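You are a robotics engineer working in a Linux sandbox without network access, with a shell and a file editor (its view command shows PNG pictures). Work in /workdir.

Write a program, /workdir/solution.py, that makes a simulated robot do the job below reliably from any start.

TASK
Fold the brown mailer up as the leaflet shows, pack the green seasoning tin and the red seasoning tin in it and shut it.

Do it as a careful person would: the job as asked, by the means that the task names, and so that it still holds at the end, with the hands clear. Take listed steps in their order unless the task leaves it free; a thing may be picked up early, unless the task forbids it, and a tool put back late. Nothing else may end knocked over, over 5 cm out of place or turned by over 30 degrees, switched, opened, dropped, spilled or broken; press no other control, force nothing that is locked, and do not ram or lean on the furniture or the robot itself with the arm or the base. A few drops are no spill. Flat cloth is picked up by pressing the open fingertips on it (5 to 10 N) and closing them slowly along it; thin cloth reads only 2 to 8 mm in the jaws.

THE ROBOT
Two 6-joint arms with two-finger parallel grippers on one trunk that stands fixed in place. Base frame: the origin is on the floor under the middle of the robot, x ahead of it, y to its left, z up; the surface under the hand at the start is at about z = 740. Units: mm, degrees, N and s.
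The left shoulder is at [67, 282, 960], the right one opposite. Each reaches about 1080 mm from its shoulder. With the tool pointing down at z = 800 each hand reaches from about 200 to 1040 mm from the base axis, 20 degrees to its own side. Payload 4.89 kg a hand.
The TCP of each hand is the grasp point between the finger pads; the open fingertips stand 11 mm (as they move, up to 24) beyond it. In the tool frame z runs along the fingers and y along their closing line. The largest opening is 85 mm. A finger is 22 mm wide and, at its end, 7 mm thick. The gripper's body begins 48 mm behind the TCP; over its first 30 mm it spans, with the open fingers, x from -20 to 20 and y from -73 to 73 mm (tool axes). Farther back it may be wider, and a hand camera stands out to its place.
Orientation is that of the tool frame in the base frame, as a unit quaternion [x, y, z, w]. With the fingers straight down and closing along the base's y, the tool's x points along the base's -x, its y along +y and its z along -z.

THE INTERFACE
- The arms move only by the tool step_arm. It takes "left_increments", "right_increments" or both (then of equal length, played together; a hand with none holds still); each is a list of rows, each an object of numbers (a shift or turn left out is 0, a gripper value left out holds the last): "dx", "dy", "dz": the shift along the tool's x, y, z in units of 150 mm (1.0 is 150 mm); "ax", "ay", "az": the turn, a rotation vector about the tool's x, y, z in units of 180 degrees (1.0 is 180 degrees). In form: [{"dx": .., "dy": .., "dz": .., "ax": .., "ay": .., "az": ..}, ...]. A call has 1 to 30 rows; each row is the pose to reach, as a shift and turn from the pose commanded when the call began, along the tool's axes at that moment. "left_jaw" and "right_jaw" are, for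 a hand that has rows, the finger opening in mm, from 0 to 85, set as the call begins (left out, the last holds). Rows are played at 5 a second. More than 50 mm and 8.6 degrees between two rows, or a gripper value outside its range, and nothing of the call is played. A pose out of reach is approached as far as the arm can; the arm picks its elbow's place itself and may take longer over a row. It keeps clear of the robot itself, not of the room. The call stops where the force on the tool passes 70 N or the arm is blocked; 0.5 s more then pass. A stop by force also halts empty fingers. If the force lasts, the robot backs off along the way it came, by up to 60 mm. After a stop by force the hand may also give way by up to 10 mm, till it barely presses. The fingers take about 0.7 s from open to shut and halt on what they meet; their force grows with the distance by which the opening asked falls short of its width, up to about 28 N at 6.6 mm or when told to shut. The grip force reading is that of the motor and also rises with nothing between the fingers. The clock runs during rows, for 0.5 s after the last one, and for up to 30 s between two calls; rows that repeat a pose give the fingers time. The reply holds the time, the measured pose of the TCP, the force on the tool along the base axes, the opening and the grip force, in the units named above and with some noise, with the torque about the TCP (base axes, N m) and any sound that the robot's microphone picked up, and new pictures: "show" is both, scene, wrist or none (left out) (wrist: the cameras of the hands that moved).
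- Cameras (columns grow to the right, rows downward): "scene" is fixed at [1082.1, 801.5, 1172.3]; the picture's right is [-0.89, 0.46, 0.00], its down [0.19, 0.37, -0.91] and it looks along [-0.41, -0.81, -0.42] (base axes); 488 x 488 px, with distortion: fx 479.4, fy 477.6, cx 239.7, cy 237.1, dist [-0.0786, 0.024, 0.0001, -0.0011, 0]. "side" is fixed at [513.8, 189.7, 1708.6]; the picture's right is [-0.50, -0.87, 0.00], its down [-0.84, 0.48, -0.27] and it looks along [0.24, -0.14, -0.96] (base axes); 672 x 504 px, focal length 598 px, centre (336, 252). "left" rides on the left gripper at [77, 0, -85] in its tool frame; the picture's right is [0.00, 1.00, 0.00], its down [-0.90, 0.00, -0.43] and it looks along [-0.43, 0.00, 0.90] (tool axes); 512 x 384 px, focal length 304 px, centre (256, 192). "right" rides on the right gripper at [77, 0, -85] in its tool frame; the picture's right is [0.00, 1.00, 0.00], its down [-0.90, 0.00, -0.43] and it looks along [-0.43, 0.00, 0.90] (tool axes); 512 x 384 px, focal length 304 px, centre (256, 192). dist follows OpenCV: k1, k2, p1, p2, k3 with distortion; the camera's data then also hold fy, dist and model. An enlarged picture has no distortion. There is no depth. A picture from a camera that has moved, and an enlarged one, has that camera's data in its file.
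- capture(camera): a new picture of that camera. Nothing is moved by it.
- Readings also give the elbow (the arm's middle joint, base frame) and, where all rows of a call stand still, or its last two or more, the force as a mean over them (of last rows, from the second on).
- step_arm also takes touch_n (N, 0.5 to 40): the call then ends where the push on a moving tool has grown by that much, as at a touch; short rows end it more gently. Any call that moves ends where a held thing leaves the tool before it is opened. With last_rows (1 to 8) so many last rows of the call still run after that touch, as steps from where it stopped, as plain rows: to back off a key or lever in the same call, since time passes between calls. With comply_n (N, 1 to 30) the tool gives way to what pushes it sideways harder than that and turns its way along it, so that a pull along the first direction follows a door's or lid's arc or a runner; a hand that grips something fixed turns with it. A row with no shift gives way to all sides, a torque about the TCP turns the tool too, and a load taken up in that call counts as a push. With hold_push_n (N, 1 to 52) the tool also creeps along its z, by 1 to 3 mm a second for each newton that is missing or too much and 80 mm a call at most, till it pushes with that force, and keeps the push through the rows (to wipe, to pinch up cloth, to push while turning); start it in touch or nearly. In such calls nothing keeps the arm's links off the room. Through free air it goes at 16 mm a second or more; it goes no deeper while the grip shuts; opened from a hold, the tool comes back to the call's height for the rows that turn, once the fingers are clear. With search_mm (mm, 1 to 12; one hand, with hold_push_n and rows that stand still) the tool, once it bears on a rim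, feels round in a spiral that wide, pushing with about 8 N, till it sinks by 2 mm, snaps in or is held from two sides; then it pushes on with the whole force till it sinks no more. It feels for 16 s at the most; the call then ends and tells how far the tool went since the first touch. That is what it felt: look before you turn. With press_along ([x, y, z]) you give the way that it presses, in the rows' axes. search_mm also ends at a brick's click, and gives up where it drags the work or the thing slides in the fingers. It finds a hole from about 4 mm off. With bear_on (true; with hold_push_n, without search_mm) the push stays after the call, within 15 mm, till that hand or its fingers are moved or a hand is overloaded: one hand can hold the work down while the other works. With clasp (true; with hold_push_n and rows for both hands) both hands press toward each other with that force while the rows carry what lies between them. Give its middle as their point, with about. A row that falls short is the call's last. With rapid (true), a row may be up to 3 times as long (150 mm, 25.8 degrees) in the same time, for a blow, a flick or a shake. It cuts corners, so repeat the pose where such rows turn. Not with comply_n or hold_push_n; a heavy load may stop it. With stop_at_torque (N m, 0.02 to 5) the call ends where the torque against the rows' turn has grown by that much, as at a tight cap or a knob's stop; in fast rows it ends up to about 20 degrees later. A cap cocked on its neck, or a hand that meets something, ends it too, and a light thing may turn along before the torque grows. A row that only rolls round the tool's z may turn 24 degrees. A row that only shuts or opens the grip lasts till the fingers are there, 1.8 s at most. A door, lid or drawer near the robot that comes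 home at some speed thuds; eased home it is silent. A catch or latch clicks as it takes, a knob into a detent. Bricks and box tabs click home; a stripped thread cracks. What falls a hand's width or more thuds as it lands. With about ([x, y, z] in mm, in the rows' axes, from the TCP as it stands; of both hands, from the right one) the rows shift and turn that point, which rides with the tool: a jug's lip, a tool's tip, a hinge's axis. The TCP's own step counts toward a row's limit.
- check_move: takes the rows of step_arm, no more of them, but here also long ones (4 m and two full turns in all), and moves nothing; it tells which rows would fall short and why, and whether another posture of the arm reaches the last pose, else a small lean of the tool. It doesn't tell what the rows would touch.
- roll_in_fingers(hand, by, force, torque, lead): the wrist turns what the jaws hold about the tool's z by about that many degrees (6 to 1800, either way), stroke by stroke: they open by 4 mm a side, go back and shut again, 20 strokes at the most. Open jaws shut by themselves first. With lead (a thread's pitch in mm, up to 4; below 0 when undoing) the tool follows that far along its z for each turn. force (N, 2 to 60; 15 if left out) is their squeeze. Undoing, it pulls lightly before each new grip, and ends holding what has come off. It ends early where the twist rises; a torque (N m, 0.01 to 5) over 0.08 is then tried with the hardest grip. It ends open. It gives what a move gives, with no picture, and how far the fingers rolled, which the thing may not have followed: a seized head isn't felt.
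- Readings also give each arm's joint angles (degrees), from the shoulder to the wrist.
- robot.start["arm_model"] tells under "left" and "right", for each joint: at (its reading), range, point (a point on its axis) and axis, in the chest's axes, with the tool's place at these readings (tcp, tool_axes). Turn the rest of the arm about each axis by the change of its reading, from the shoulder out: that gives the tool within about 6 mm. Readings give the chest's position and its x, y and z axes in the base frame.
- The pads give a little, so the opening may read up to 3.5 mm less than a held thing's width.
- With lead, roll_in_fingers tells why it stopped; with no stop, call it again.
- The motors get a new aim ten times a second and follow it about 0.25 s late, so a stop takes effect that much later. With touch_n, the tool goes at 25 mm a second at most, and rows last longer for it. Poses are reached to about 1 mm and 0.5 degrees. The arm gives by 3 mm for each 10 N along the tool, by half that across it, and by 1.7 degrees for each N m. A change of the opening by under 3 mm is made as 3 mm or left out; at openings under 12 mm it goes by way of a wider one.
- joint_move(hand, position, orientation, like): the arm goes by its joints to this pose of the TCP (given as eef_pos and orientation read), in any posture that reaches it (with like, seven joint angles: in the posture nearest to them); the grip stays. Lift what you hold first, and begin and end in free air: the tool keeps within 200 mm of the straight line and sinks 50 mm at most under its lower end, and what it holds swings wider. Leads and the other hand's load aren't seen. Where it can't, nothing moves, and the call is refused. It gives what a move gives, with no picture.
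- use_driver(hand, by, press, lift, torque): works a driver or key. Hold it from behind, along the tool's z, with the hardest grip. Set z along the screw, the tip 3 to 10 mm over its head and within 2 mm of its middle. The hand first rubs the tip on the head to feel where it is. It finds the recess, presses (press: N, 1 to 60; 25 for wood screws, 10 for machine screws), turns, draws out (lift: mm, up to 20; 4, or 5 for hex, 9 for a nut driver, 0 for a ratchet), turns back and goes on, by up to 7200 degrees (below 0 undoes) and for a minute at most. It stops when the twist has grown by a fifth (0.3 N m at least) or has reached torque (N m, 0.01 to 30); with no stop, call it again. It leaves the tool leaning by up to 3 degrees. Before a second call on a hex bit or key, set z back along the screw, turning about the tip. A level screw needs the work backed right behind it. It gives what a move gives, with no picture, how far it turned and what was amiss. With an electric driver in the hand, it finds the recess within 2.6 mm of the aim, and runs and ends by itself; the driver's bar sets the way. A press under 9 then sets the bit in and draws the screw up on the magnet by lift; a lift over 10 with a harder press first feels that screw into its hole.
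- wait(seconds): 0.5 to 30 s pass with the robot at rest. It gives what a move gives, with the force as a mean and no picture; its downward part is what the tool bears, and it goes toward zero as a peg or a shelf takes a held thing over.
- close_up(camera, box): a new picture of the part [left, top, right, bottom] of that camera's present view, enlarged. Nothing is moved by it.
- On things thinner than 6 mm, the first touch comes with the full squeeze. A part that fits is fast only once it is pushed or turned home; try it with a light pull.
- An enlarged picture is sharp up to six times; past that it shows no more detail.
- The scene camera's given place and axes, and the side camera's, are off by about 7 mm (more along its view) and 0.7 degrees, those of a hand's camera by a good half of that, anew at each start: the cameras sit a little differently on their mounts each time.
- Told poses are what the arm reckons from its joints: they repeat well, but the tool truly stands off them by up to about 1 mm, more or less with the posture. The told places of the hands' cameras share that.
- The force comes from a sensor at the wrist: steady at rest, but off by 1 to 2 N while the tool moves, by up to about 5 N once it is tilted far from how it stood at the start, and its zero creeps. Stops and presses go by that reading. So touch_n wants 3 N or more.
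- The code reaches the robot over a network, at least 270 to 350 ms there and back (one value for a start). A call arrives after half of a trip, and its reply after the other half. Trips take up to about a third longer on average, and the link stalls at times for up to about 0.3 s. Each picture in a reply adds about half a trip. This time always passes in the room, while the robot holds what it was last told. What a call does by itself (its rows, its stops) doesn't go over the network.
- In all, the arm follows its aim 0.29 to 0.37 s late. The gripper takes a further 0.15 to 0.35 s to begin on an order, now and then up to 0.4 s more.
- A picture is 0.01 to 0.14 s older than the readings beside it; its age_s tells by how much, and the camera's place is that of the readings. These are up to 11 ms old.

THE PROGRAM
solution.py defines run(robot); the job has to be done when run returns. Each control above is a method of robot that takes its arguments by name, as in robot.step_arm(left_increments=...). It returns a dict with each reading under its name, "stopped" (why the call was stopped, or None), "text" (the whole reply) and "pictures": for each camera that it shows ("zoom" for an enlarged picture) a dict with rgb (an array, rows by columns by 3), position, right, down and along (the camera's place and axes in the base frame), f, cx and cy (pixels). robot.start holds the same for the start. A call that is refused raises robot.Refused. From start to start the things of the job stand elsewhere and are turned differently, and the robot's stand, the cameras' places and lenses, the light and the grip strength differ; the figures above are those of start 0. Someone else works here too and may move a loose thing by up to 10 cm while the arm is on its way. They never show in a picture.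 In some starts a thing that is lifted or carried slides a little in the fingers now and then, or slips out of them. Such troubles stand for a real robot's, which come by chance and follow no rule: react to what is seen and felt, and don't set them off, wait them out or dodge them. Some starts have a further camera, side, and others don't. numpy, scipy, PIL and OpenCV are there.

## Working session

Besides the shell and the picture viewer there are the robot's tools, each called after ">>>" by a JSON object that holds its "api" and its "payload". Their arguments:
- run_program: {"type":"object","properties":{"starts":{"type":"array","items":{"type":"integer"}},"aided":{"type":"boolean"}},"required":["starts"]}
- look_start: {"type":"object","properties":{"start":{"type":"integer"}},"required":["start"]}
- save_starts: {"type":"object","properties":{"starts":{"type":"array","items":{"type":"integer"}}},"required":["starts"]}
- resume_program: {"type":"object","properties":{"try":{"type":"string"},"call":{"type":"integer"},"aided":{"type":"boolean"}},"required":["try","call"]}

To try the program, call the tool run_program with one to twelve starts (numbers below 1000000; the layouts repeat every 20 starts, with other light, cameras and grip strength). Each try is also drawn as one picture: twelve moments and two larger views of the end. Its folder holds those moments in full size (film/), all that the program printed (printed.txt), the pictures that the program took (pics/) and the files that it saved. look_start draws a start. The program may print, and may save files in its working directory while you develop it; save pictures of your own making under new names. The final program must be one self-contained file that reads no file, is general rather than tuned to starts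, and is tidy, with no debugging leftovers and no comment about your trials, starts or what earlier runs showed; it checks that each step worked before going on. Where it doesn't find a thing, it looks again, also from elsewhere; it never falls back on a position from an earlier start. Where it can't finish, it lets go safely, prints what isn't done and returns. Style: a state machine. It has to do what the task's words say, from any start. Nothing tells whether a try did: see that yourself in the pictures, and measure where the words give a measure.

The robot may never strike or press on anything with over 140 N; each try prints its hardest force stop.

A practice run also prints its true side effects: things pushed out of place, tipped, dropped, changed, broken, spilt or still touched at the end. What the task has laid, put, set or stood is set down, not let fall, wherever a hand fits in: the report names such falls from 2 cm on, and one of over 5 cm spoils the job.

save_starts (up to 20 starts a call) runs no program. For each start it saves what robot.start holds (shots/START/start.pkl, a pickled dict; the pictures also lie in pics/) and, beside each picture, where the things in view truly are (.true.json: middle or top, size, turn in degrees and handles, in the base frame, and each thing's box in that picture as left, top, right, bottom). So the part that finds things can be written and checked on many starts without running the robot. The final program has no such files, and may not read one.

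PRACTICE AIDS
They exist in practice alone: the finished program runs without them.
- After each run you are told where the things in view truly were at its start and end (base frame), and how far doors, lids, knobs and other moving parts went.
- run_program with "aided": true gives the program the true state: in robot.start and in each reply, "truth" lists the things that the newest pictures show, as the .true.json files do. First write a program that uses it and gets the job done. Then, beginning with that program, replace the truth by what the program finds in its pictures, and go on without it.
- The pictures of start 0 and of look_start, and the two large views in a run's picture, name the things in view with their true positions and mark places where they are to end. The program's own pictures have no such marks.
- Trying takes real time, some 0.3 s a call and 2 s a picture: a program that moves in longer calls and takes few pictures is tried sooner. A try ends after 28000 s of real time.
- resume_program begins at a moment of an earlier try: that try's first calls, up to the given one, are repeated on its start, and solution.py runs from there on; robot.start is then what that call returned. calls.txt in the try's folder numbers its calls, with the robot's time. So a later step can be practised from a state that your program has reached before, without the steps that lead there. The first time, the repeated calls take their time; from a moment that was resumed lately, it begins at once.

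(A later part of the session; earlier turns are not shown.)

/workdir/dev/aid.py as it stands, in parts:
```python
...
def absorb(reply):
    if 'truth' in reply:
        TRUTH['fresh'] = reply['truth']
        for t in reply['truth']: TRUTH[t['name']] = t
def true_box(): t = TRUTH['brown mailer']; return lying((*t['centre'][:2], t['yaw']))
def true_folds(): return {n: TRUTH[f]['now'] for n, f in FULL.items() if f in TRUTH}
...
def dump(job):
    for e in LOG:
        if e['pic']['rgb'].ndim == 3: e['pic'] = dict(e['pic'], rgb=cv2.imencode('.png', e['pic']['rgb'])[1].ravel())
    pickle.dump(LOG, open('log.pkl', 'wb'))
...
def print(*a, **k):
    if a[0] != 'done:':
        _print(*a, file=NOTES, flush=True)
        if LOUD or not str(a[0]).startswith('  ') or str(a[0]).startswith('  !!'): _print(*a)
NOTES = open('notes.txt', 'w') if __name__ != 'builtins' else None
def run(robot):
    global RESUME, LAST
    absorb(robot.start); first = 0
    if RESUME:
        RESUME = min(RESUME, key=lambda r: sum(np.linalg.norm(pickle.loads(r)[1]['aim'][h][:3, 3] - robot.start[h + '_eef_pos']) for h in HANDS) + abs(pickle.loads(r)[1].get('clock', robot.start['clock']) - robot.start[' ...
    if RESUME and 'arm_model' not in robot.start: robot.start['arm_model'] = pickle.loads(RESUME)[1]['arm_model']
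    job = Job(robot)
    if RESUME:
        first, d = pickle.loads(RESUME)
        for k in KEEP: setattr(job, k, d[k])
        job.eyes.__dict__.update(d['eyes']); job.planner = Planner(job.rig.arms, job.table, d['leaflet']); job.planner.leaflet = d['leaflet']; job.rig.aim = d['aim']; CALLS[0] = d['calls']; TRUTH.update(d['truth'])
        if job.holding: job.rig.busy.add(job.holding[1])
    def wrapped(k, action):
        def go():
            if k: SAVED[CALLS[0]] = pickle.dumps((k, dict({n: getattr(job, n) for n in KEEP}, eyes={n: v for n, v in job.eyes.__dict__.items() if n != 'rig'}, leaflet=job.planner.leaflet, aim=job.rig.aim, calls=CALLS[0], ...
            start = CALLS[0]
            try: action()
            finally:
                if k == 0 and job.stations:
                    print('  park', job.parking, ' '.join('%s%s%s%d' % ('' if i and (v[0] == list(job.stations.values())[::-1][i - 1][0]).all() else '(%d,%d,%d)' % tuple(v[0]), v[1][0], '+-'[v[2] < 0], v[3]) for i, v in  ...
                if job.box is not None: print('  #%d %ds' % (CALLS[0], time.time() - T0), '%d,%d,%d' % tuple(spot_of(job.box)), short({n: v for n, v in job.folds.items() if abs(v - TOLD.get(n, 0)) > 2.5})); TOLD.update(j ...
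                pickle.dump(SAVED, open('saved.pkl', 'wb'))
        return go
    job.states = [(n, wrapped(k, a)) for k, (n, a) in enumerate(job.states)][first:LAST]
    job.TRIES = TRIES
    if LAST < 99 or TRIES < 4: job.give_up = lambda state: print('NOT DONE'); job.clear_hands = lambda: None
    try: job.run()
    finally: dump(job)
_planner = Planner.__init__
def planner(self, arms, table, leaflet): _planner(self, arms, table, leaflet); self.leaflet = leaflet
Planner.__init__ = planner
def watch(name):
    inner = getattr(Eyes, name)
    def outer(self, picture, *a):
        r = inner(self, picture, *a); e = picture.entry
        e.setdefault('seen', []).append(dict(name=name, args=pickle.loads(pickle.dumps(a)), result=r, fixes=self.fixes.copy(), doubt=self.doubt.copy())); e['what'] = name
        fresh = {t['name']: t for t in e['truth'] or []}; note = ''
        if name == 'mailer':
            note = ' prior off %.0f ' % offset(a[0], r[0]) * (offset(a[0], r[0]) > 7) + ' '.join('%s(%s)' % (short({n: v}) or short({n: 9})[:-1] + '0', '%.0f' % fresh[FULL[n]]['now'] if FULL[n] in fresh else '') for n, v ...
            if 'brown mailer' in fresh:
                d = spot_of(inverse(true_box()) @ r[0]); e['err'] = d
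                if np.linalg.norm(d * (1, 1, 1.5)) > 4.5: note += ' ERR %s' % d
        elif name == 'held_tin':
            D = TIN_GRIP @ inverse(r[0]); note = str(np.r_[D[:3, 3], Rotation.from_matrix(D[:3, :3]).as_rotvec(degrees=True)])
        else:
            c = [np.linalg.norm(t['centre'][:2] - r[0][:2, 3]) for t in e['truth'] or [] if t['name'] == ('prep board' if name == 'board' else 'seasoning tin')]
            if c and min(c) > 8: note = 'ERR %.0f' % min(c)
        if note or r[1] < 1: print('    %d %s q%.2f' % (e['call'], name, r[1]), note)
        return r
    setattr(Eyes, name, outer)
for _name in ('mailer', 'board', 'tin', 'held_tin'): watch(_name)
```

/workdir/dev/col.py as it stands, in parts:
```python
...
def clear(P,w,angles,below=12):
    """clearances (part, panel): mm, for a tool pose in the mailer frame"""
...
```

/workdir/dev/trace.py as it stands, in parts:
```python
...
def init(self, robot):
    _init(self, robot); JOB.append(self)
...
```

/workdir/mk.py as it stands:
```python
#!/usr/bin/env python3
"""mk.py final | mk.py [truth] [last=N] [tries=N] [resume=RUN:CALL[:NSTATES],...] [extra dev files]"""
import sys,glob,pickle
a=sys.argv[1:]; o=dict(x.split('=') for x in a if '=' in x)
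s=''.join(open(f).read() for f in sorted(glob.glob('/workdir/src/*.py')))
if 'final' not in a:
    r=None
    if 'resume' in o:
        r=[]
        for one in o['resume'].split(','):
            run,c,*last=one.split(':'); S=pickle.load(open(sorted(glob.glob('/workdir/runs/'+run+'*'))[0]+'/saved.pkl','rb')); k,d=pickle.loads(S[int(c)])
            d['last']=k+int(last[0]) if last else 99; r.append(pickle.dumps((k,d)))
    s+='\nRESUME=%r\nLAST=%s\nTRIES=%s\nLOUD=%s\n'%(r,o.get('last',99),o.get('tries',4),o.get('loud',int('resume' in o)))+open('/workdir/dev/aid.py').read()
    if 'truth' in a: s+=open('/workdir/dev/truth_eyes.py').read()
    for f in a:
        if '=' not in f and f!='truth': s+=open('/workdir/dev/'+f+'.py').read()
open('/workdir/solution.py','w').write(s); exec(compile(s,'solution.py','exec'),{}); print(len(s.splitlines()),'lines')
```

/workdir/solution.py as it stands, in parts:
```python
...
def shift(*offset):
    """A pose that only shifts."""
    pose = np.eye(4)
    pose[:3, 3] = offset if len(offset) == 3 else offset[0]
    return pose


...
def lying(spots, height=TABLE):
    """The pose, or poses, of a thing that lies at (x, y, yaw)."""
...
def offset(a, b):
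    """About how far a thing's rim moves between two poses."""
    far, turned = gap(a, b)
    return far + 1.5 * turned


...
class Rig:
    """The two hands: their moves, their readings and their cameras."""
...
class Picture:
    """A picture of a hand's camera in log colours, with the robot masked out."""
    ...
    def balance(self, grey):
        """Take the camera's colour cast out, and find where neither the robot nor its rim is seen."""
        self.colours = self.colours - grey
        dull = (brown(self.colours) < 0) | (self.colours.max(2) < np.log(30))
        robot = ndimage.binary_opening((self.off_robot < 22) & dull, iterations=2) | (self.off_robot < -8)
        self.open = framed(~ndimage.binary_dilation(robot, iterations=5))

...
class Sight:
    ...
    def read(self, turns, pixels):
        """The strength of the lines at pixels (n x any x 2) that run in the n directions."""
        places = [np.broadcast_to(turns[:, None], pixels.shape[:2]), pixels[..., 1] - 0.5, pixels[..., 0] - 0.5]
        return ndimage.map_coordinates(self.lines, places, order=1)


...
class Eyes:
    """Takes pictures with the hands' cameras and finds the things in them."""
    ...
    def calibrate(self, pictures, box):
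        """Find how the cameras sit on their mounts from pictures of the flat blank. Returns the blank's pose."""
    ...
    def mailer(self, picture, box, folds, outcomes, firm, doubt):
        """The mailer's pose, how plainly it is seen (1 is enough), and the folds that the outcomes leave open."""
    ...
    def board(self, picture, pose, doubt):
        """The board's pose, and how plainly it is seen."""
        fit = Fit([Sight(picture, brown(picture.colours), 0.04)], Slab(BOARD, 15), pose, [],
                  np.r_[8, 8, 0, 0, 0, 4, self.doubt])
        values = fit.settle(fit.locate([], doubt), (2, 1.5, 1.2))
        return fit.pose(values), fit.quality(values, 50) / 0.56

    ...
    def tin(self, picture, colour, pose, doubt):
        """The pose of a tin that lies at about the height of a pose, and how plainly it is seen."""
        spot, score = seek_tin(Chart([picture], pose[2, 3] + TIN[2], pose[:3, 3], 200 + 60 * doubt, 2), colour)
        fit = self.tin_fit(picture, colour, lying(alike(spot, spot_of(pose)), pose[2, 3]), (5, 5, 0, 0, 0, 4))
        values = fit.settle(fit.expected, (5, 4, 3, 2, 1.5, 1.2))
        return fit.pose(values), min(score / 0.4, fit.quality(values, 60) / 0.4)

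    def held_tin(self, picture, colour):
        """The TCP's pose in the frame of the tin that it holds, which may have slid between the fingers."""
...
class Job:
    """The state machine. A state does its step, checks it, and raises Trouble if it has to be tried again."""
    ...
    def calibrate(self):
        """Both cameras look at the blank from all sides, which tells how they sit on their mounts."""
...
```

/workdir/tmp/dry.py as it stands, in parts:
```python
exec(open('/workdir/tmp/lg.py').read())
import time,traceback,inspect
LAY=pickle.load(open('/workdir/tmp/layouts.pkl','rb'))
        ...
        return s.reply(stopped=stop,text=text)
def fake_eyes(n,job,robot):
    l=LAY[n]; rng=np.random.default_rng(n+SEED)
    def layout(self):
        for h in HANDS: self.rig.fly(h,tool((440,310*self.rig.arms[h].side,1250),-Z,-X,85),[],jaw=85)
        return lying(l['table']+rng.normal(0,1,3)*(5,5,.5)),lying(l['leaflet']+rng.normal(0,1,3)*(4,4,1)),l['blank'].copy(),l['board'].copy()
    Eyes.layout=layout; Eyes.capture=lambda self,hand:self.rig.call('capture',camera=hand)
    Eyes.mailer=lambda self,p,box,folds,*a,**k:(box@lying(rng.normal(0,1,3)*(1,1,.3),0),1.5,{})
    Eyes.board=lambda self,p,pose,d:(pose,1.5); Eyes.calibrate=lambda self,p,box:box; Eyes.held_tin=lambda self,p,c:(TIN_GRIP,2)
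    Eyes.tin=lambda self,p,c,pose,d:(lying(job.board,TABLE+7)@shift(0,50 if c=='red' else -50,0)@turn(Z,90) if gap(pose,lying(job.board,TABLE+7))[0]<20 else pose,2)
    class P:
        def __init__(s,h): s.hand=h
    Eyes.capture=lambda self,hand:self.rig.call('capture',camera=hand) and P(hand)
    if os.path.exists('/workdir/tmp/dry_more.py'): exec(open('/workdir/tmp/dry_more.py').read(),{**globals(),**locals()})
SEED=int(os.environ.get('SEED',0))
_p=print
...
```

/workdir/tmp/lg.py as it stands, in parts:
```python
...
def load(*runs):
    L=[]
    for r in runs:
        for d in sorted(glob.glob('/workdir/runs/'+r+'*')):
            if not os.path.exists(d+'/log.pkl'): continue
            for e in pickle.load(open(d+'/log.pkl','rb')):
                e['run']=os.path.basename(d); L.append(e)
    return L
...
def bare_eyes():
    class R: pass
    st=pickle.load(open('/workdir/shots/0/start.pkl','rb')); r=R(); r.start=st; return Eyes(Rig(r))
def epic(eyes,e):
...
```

```bash
cd /workdir && python3 - <<'E'
p='dev/aid.py'; s=open(p).read()
s=s.replace("* (offset(a[0], r[0]) > 7)","* int(offset(a[0], r[0]) > 7)")
s=s.replace('''    def outer(self, picture, *a):
        r = inner(self, picture, *a); e = picture.entry
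''','''    def outer(self, picture, *a):
        r = inner(self, picture, *a)
        try: tell(self, picture, a, r)
        except Exception as error: print('    log error', repr(error))
        return r
    def tell(self, picture, a, r):
        e = picture.entry
''').replace('''r[1]), note)
        return r
''','''r[1]), note)
''')
s=s.replace('''    try: job.run()
    finally: dump(job)''','''    try: job.run()
    except Exception:
        import traceback; print('  ' + traceback.format_exc()); print('CRASH', traceback.format_exc().splitlines()[-1][:90])
    finally: dump(job)''')
open(p,'w').write(s)
E
cat > tmp/smoke.py <<'E'
"""Runs the built solution.py offline: real measuring on logged pictures, then a dry run of the whole job."""
import os,sys,pickle,glob
os.makedirs('/tmp/smoke',exist_ok=True); os.chdir('/tmp/smoke')
G={'__name__':'smoke'}; exec(compile(open('/workdir/solution.py').read(),'solution.py','exec'),G); globals().update({k:v for k,v in G.items() if k not in('print','__name__')})
class R: start=pickle.load(open('/workdir/shots/0/start.pkl','rb'))
eyes=Eyes(Rig(R)); L=pickle.load(open('/workdir/runs/065_start9/log.pkl','rb')); dev='absorb' in G
def pic(e):
    p=Picture(e['hand'],dict(e['pic'],rgb=cv2.imdecode(e['pic']['rgb'],1)),e['pose'],e['balls']); p.balance(e['grey']); p.entry=dict(e)
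    if dev: absorb(e)
    return p
pick=lambda what,k:[e for e in L if e['what']==what][k]
e=pick('mailer',20); out=[eyes.mailer(pic(e),e['box']@shift(20,0,0),e['folds'],[{'front':90,('inner',1):3},{'front':0}],set(),0)[1]]
e=pick('board',0); out+=[eyes.board(pic(e),lying(e['spot']),1)[1]]
e=pick('tin',0); out+=[eyes.tin(pic(e),'green',e['tin'],0)[1],eyes.held_tin(pic(pick('held',0)),'green')[1]]
eyes.calibrate([pic(e) for e in L if e.get('calib')],[e for e in L if e.get('calib')][-1]['true_box']); print('plain',np.round(out,2))
text=open('/workdir/tmp/dry.py').read(); exec(text[text.index('import time'):text.index('SEED=int')].replace('Eyes.layout=layout','Eyes.layout=layout'),G); G['SEED']=0
robot=G['Fake'](int(sys.argv[1]) if sys.argv[1:] else 1); init=Job.__init__
def start(self,r): init(self,r); robot.job=self; G['fake_eyes'](int(sys.argv[1]) if sys.argv[1:] else 1,self,robot)
Job.__init__=start
if dev: G['LOG'].clear()
G['run'](robot); print('calls',robot.calls,robot.notes[:4]); dev and print(open('notes.txt').read()[:300],open('notes.txt').read().count('error'))
E
./mk.py && OMP_NUM_THREADS=1 python3 tmp/smoke.py
```

```text
2304 lines
plain [1.5 1.8 1.8 2.3]
plain [1.5 1.8 1.8 2.3]
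calls 439 []
    140 mailer q1.51  prior off 21 fr=79(14) i+=0()
    428 held_tin q2.31 [-0.1  8.  -3.9  0.1 -0.1 -0.1]
  park [ 825.  125. -120.] (400,275,-45)r-54 l-32 l-24 l-51 (450,350,-75)r+24 r+40 (550,150,-75)l-22 l-38 l-38 r+38 (475,150,-30)r+48 l+48 l-43
  #7 21s 430,621,-56 
  #16 22s 430,621,-56 
  #5 0
CRASH _pickle.PicklingError: Can't pickle <class 'smoke.MailerFigure'>: it's not the same object
calls 7 []
    140 mailer q1.51  prior off 21 fr=79(14) i+=0()
    428 held_tin q2.31 [-0.1  8.  -3.9  0.1 -0.1 -0.1]
  park [ 825.  125. -120.] (400,275,-45)r-54 l-32 l-24 l-51 (450,350,-75)r+24 r+40 (550,150,-75)l-22 l-38 l-38 r+38 (475,150,-30)r+48 l+48 l-43
  #7 21s 430,621,-56 
  Traceback (most recent ca 0
```

```bash
cd /workdir && ls && wc -l src/* dev/* && cat mk.py && cat dev/aid.py && cat tmp/smoke.py
```

```text
dev
mk.py
mk.sh
pics
runs
shots
solution.py
src
start0
tmp
tools_montage.py
v.py
   141 src/a_geom.py
   320 src/b_arm.py
    85 src/c_mailer.py
   180 src/d_eyes.py
   230 src/d_fit.py
   171 src/e_ways.py
   228 src/f_plan.py
   167 src/g_look.py
   677 src/h_job.py
    90 dev/a_geom.py
   100 dev/aid.py
    56 dev/b_arm.py
    47 dev/c_mailer.py
    49 dev/col.py
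     8 dev/e1.py
    20 dev/e10.py
    17 dev/e11.py
    24 dev/e12.py
    10 dev/e13.py
    16 dev/e14.py
     8 dev/e15.py
     9 dev/e16.py
    17 dev/e17.py
    15 dev/e18.py
     6 dev/e19.py
    32 dev/e2.py
     8 dev/e20.py
     6 dev/e21.py
    11 dev/e22.py
    11 dev/e23.py
    19 dev/e24.py
     7 dev/e25.py
     4 dev/e26.py
     5 dev/e27.py
     3 dev/e28.py
     3 dev/e29.py
    31 dev/e3.py
     5 dev/e30.py
     8 dev/e31.py
     7 dev/e32.py
     5 dev/e33.py
     9 dev/e34.py
     8 dev/e35.py
    10 dev/e36.py
     2 dev/e37.py
     8 dev/e38.py
    10 dev/e39.py
    28 dev/e4.py
     5 dev/e40.py
     5 dev/e41.py
     4 dev/e42.py
     6 dev/e43.py
    11 dev/e44.py
    40 dev/e5.py
    21 dev/e6.py
    36 dev/e7.py
    14 dev/e8.py
    17 dev/e9.py
    12 dev/exp.py
    72 dev/lib0.py
     5 dev/off.py
   137 dev/p1.py
   138 dev/p2.py
    29 dev/p3.py
    41 dev/p4.py
    33 dev/p5.py
    13 dev/s1.py
    22 dev/trace.py
    23 dev/truth_eyes.py
    70 dev/x_bot.py
  3685 total
#!/usr/bin/env python3
"""mk.py final | mk.py [truth] [last=N] [tries=N] [resume=RUN:CALL[:NSTATES],...] [extra dev files]"""
import sys,glob,pickle
a=sys.argv[1:]; o=dict(x.split('=') for x in a if '=' in x)
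s=''.join(open(f).read() for f in sorted(glob.glob('/workdir/src/*.py')))
if 'final' not in a:
    r=None
    if 'resume' in o:
        r=[]
        for one in o['resume'].split(','):
            run,c,*last=one.split(':'); S=pickle.load(open(sorted(glob.glob('/workdir/runs/'+run+'*'))[0]+'/saved.pkl','rb')); k,d=pickle.loads(S[int(c)])
            d['last']=k+int(last[0]) if last else 99; r.append(pickle.dumps((k,d)))
    s+='\nRESUME=%r\nLAST=%s\nTRIES=%s\nLOUD=%s\n'%(r,o.get('last',99),o.get('tries',4),o.get('loud',int('resume' in o)))+open('/workdir/dev/aid.py').read()
    if 'truth' in a: s+=open('/workdir/dev/truth_eyes.py').read()
    for f in a:
        if '=' not in f and f!='truth': s+=open('/workdir/dev/'+f+'.py').read()
open('/workdir/solution.py','w').write(s); exec(compile(s,'solution.py','exec'),{}); print(len(s.splitlines()),'lines')

# ================= dev: truth eyes and logging
import pickle, time, os
np.set_printoptions(precision=1, suppress=True, linewidth=200)
TRUTH, LOG, CALLS, T0 = {}, [], [0], time.time()
FULL = {n: 'brown mailer ' + ({'front': 'front wall', 'back': 'back wall', 'lid': 'lid', 'tuck': 'tuck flap'}.get(n) or ('left ', 'right ')[n[1] > 0] + {'outer': 'outer wall', 'top': 'wall top', 'inner': 'inner wall', 'wing': 'lid wing'}.get(n[0], n[0])) for n in PANELS if n != 'floor'}
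def absorb(reply):
    if 'truth' in reply:
        TRUTH['fresh'] = reply['truth']
        for t in reply['truth']: TRUTH[t['name']] = t
def true_box(): t = TRUTH['brown mailer']; return lying((*t['centre'][:2], t['yaw']))
def true_folds(): return {n: TRUTH[f]['now'] for n, f in FULL.items() if f in TRUTH}
def short(folds): return ' '.join('%s=%.0f' % (n[:2] if isinstance(n, str) else ''.join(w[0] for w in n[0].split()) + '+-'[n[1] < 0], v) for n, v in folds.items() if abs(v) > 1.5)
_call = Rig.call
def call(self, control, **a):
    r = _call(self, control, **a); CALLS[0] += 1; absorb(r)
    if 'heard' in r['text']: print('   ', CALLS[0], [l for l in r['text'].splitlines() if l.startswith('heard')])
    if r.get('stopped') and 'touch_n' not in a and ('left the tool' not in r['stopped'] or any(len(v) for v in self.load.values())) or 'out of reach' in r['text']: print('  !!', CALLS[0], (r.get('stopped') or 'out of reach')[:70])
    return r
Rig.call = call
_capture = Eyes.capture
def capture(self, hand):
    p = _capture(self, hand)
    p.entry = dict(call=CALLS[0], hand=hand, pic=self.rig.readings['pictures'][hand], pose=p.tcp, balls=[self.rig.balls(h) for h in HANDS], grey=self.grey[hand], truth=TRUTH.get('fresh'), what='survey')
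    LOG.append(p.entry); return p
Eyes.capture = capture
def dump(job):
    for e in LOG:
        if e['pic']['rgb'].ndim == 3: e['pic'] = dict(e['pic'], rgb=cv2.imencode('.png', e['pic']['rgb'])[1].ravel())
    pickle.dump(LOG, open('log.pkl', 'wb'))
def peek(rig):
    try: rig.call('capture', camera='side')
    except Trouble: rig.call('capture', camera='scene')
if RESUME: Eyes.__init__ = lambda self, rig: setattr(self, 'rig', rig)
KEEP = ('table', 'box', 'board', 'home', 'parking', 'stations', 'folds', 'locked', 'tins', 'slots', 'holding', 'held', 'carried', 'outcomes', 'firm')
SAVED, TOLD = {}, {}
_print = print
def print(*a, **k):
    if a[0] != 'done:':
        _print(*a, file=NOTES, flush=True)
        if LOUD or not str(a[0]).startswith('  ') or str(a[0]).startswith('  !!'): _print(*a)
NOTES = open('notes.txt', 'w') if __name__ != 'builtins' else None
def run(robot):
    global RESUME, LAST
    absorb(robot.start); first = 0
    if RESUME:
        RESUME = min(RESUME, key=lambda r: sum(np.linalg.norm(pickle.loads(r)[1]['aim'][h][:3, 3] - robot.start[h + '_eef_pos']) for h in HANDS) + abs(pickle.loads(r)[1].get('clock', robot.start['clock']) - robot.start['clock'])); LAST = min(LAST, pickle.loads(RESUME)[1]['last'])
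    if RESUME and 'arm_model' not in robot.start: robot.start['arm_model'] = pickle.loads(RESUME)[1]['arm_model']
    job = Job(robot)
    if RESUME:
        first, d = pickle.loads(RESUME)
        for k in KEEP: setattr(job, k, d[k])
        job.eyes.__dict__.update(d['eyes']); job.planner = Planner(job.rig.arms, job.table, d['leaflet']); job.planner.leaflet = d['leaflet']; job.rig.aim = d['aim']; CALLS[0] = d['calls']; TRUTH.update(d['truth'])
        if job.holding: job.rig.busy.add(job.holding[1])
    def wrapped(k, action):
        def go():
            if k: SAVED[CALLS[0]] = pickle.dumps((k, dict({n: getattr(job, n) for n in KEEP}, eyes={n: v for n, v in job.eyes.__dict__.items() if n != 'rig'}, leaflet=job.planner.leaflet, aim=job.rig.aim, calls=CALLS[0], truth=TRUTH, clock=job.rig.readings['clock'])))
            start = CALLS[0]
            try: action()
            finally:
                if k == 0 and job.stations:
                    print('  park', job.parking, ' '.join('%s%s%s%d' % ('' if i and (v[0] == list(job.stations.values())[::-1][i - 1][0]).all() else '(%d,%d,%d)' % tuple(v[0]), v[1][0], '+-'[v[2] < 0], v[3]) for i, v in enumerate(list(job.stations.values())[::-1])))
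                if job.box is not None: print('  #%d %ds' % (CALLS[0], time.time() - T0), '%d,%d,%d' % tuple(spot_of(job.box)), short({n: v for n, v in job.folds.items() if abs(v - TOLD.get(n, 0)) > 2.5})); TOLD.update(job.folds)
                pickle.dump(SAVED, open('saved.pkl', 'wb'))
        return go
    job.states = [(n, wrapped(k, a)) for k, (n, a) in enumerate(job.states)][first:LAST]
    job.TRIES = TRIES
    if LAST < 99 or TRIES < 4: job.give_up = lambda state: print('NOT DONE'); job.clear_hands = lambda: None
    try: job.run()
    except Exception:
        import traceback; print('  ' + traceback.format_exc()); print('CRASH', traceback.format_exc().splitlines()[-1][:90])
    finally: dump(job)
_planner = Planner.__init__
def planner(self, arms, table, leaflet): _planner(self, arms, table, leaflet); self.leaflet = leaflet
Planner.__init__ = planner

def watch(name):
    inner = getattr(Eyes, name)
    def outer(self, picture, *a):
        r = inner(self, picture, *a)
        try: tell(self, picture, a, r)
        except Exception as error: print('    log error', repr(error))
        return r
    def tell(self, picture, a, r):
        e = picture.entry
        e.setdefault('seen', []).append(dict(name=name, args=pickle.loads(pickle.dumps(a)), result=r, fixes=self.fixes.copy(), doubt=self.doubt.copy())); e['what'] = name
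        fresh = {t['name']: t for t in e['truth'] or []}; note = ''
        if name == 'mailer':
            note = ' prior off %.0f ' % offset(a[0], r[0]) * int(offset(a[0], r[0]) > 7) + ' '.join('%s(%s)' % (short({n: v}) or short({n: 9})[:-1] + '0', '%.0f' % fresh[FULL[n]]['now'] if FULL[n] in fresh else '') for n, v in r[2].items())
            if 'brown mailer' in fresh:
                d = spot_of(inverse(true_box()) @ r[0]); e['err'] = d
                if np.linalg.norm(d * (1, 1, 1.5)) > 4.5: note += ' ERR %s' % d
        elif name == 'held_tin':
            D = TIN_GRIP @ inverse(r[0]); note = str(np.r_[D[:3, 3], Rotation.from_matrix(D[:3, :3]).as_rotvec(degrees=True)])
        else:
            c = [np.linalg.norm(t['centre'][:2] - r[0][:2, 3]) for t in e['truth'] or [] if t['name'] == ('prep board' if name == 'board' else 'seasoning tin')]
            if c and min(c) > 8: note = 'ERR %.0f' % min(c)
        if note or r[1] < 1: print('    %d %s q%.2f' % (e['call'], name, r[1]), note)
    setattr(Eyes, name, outer)
for _name in ('mailer', 'board', 'tin', 'held_tin'): watch(_name)
"""Runs the built solution.py offline: real measuring on logged pictures, then a dry run of the whole job."""
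import os,sys,pickle,glob
os.makedirs('/tmp/smoke',exist_ok=True); os.chdir('/tmp/smoke')
G={'__name__':'smoke'}; exec(compile(open('/workdir/solution.py').read(),'solution.py','exec'),G); globals().update({k:v for k,v in G.items() if k not in('print','__name__')})
class R: start=pickle.load(open('/workdir/shots/0/start.pkl','rb'))
eyes=Eyes(Rig(R)); L=pickle.load(open('/workdir/runs/065_start9/log.pkl','rb')); dev='absorb' in G
def pic(e):
    p=Picture(e['hand'],dict(e['pic'],rgb=cv2.imdecode(e['pic']['rgb'],1)),e['pose'],e['balls']); p.balance(e['grey']); p.entry=dict(e)
    if dev: absorb(e)
    return p
pick=lambda what,k:[e for e in L if e['what']==what][k]
e=pick('mailer',20); out=[eyes.mailer(pic(e),e['box']@shift(20,0,0),e['folds'],[{'front':90,('inner',1):3},{'front':0}],set(),0)[1]]
e=pick('board',0); out+=[eyes.board(pic(e),lying(e['spot']),1)[1]]
e=pick('tin',0); out+=[eyes.tin(pic(e),'green',e['tin'],0)[1],eyes.held_tin(pic(pick('held',0)),'green')[1]]
eyes.calibrate([pic(e) for e in L if e.get('calib')],[e for e in L if e.get('calib')][-1]['true_box']); print('plain',np.round(out,2))
text=open('/workdir/tmp/dry.py').read(); exec(text[text.index('import time'):text.index('SEED=int')].replace('Eyes.layout=layout','Eyes.layout=layout'),G); G['SEED']=0
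robot=G['Fake'](int(sys.argv[1]) if sys.argv[1:] else 1); init=Job.__init__
def start(self,r): init(self,r); robot.job=self; G['fake_eyes'](int(sys.argv[1]) if sys.argv[1:] else 1,self,robot)
Job.__init__=start
if dev: G['LOG'].clear()
G['run'](robot); print('calls',robot.calls,robot.notes[:4]); dev and print(open('notes.txt').read()[:300],open('notes.txt').read().count('error'))
```

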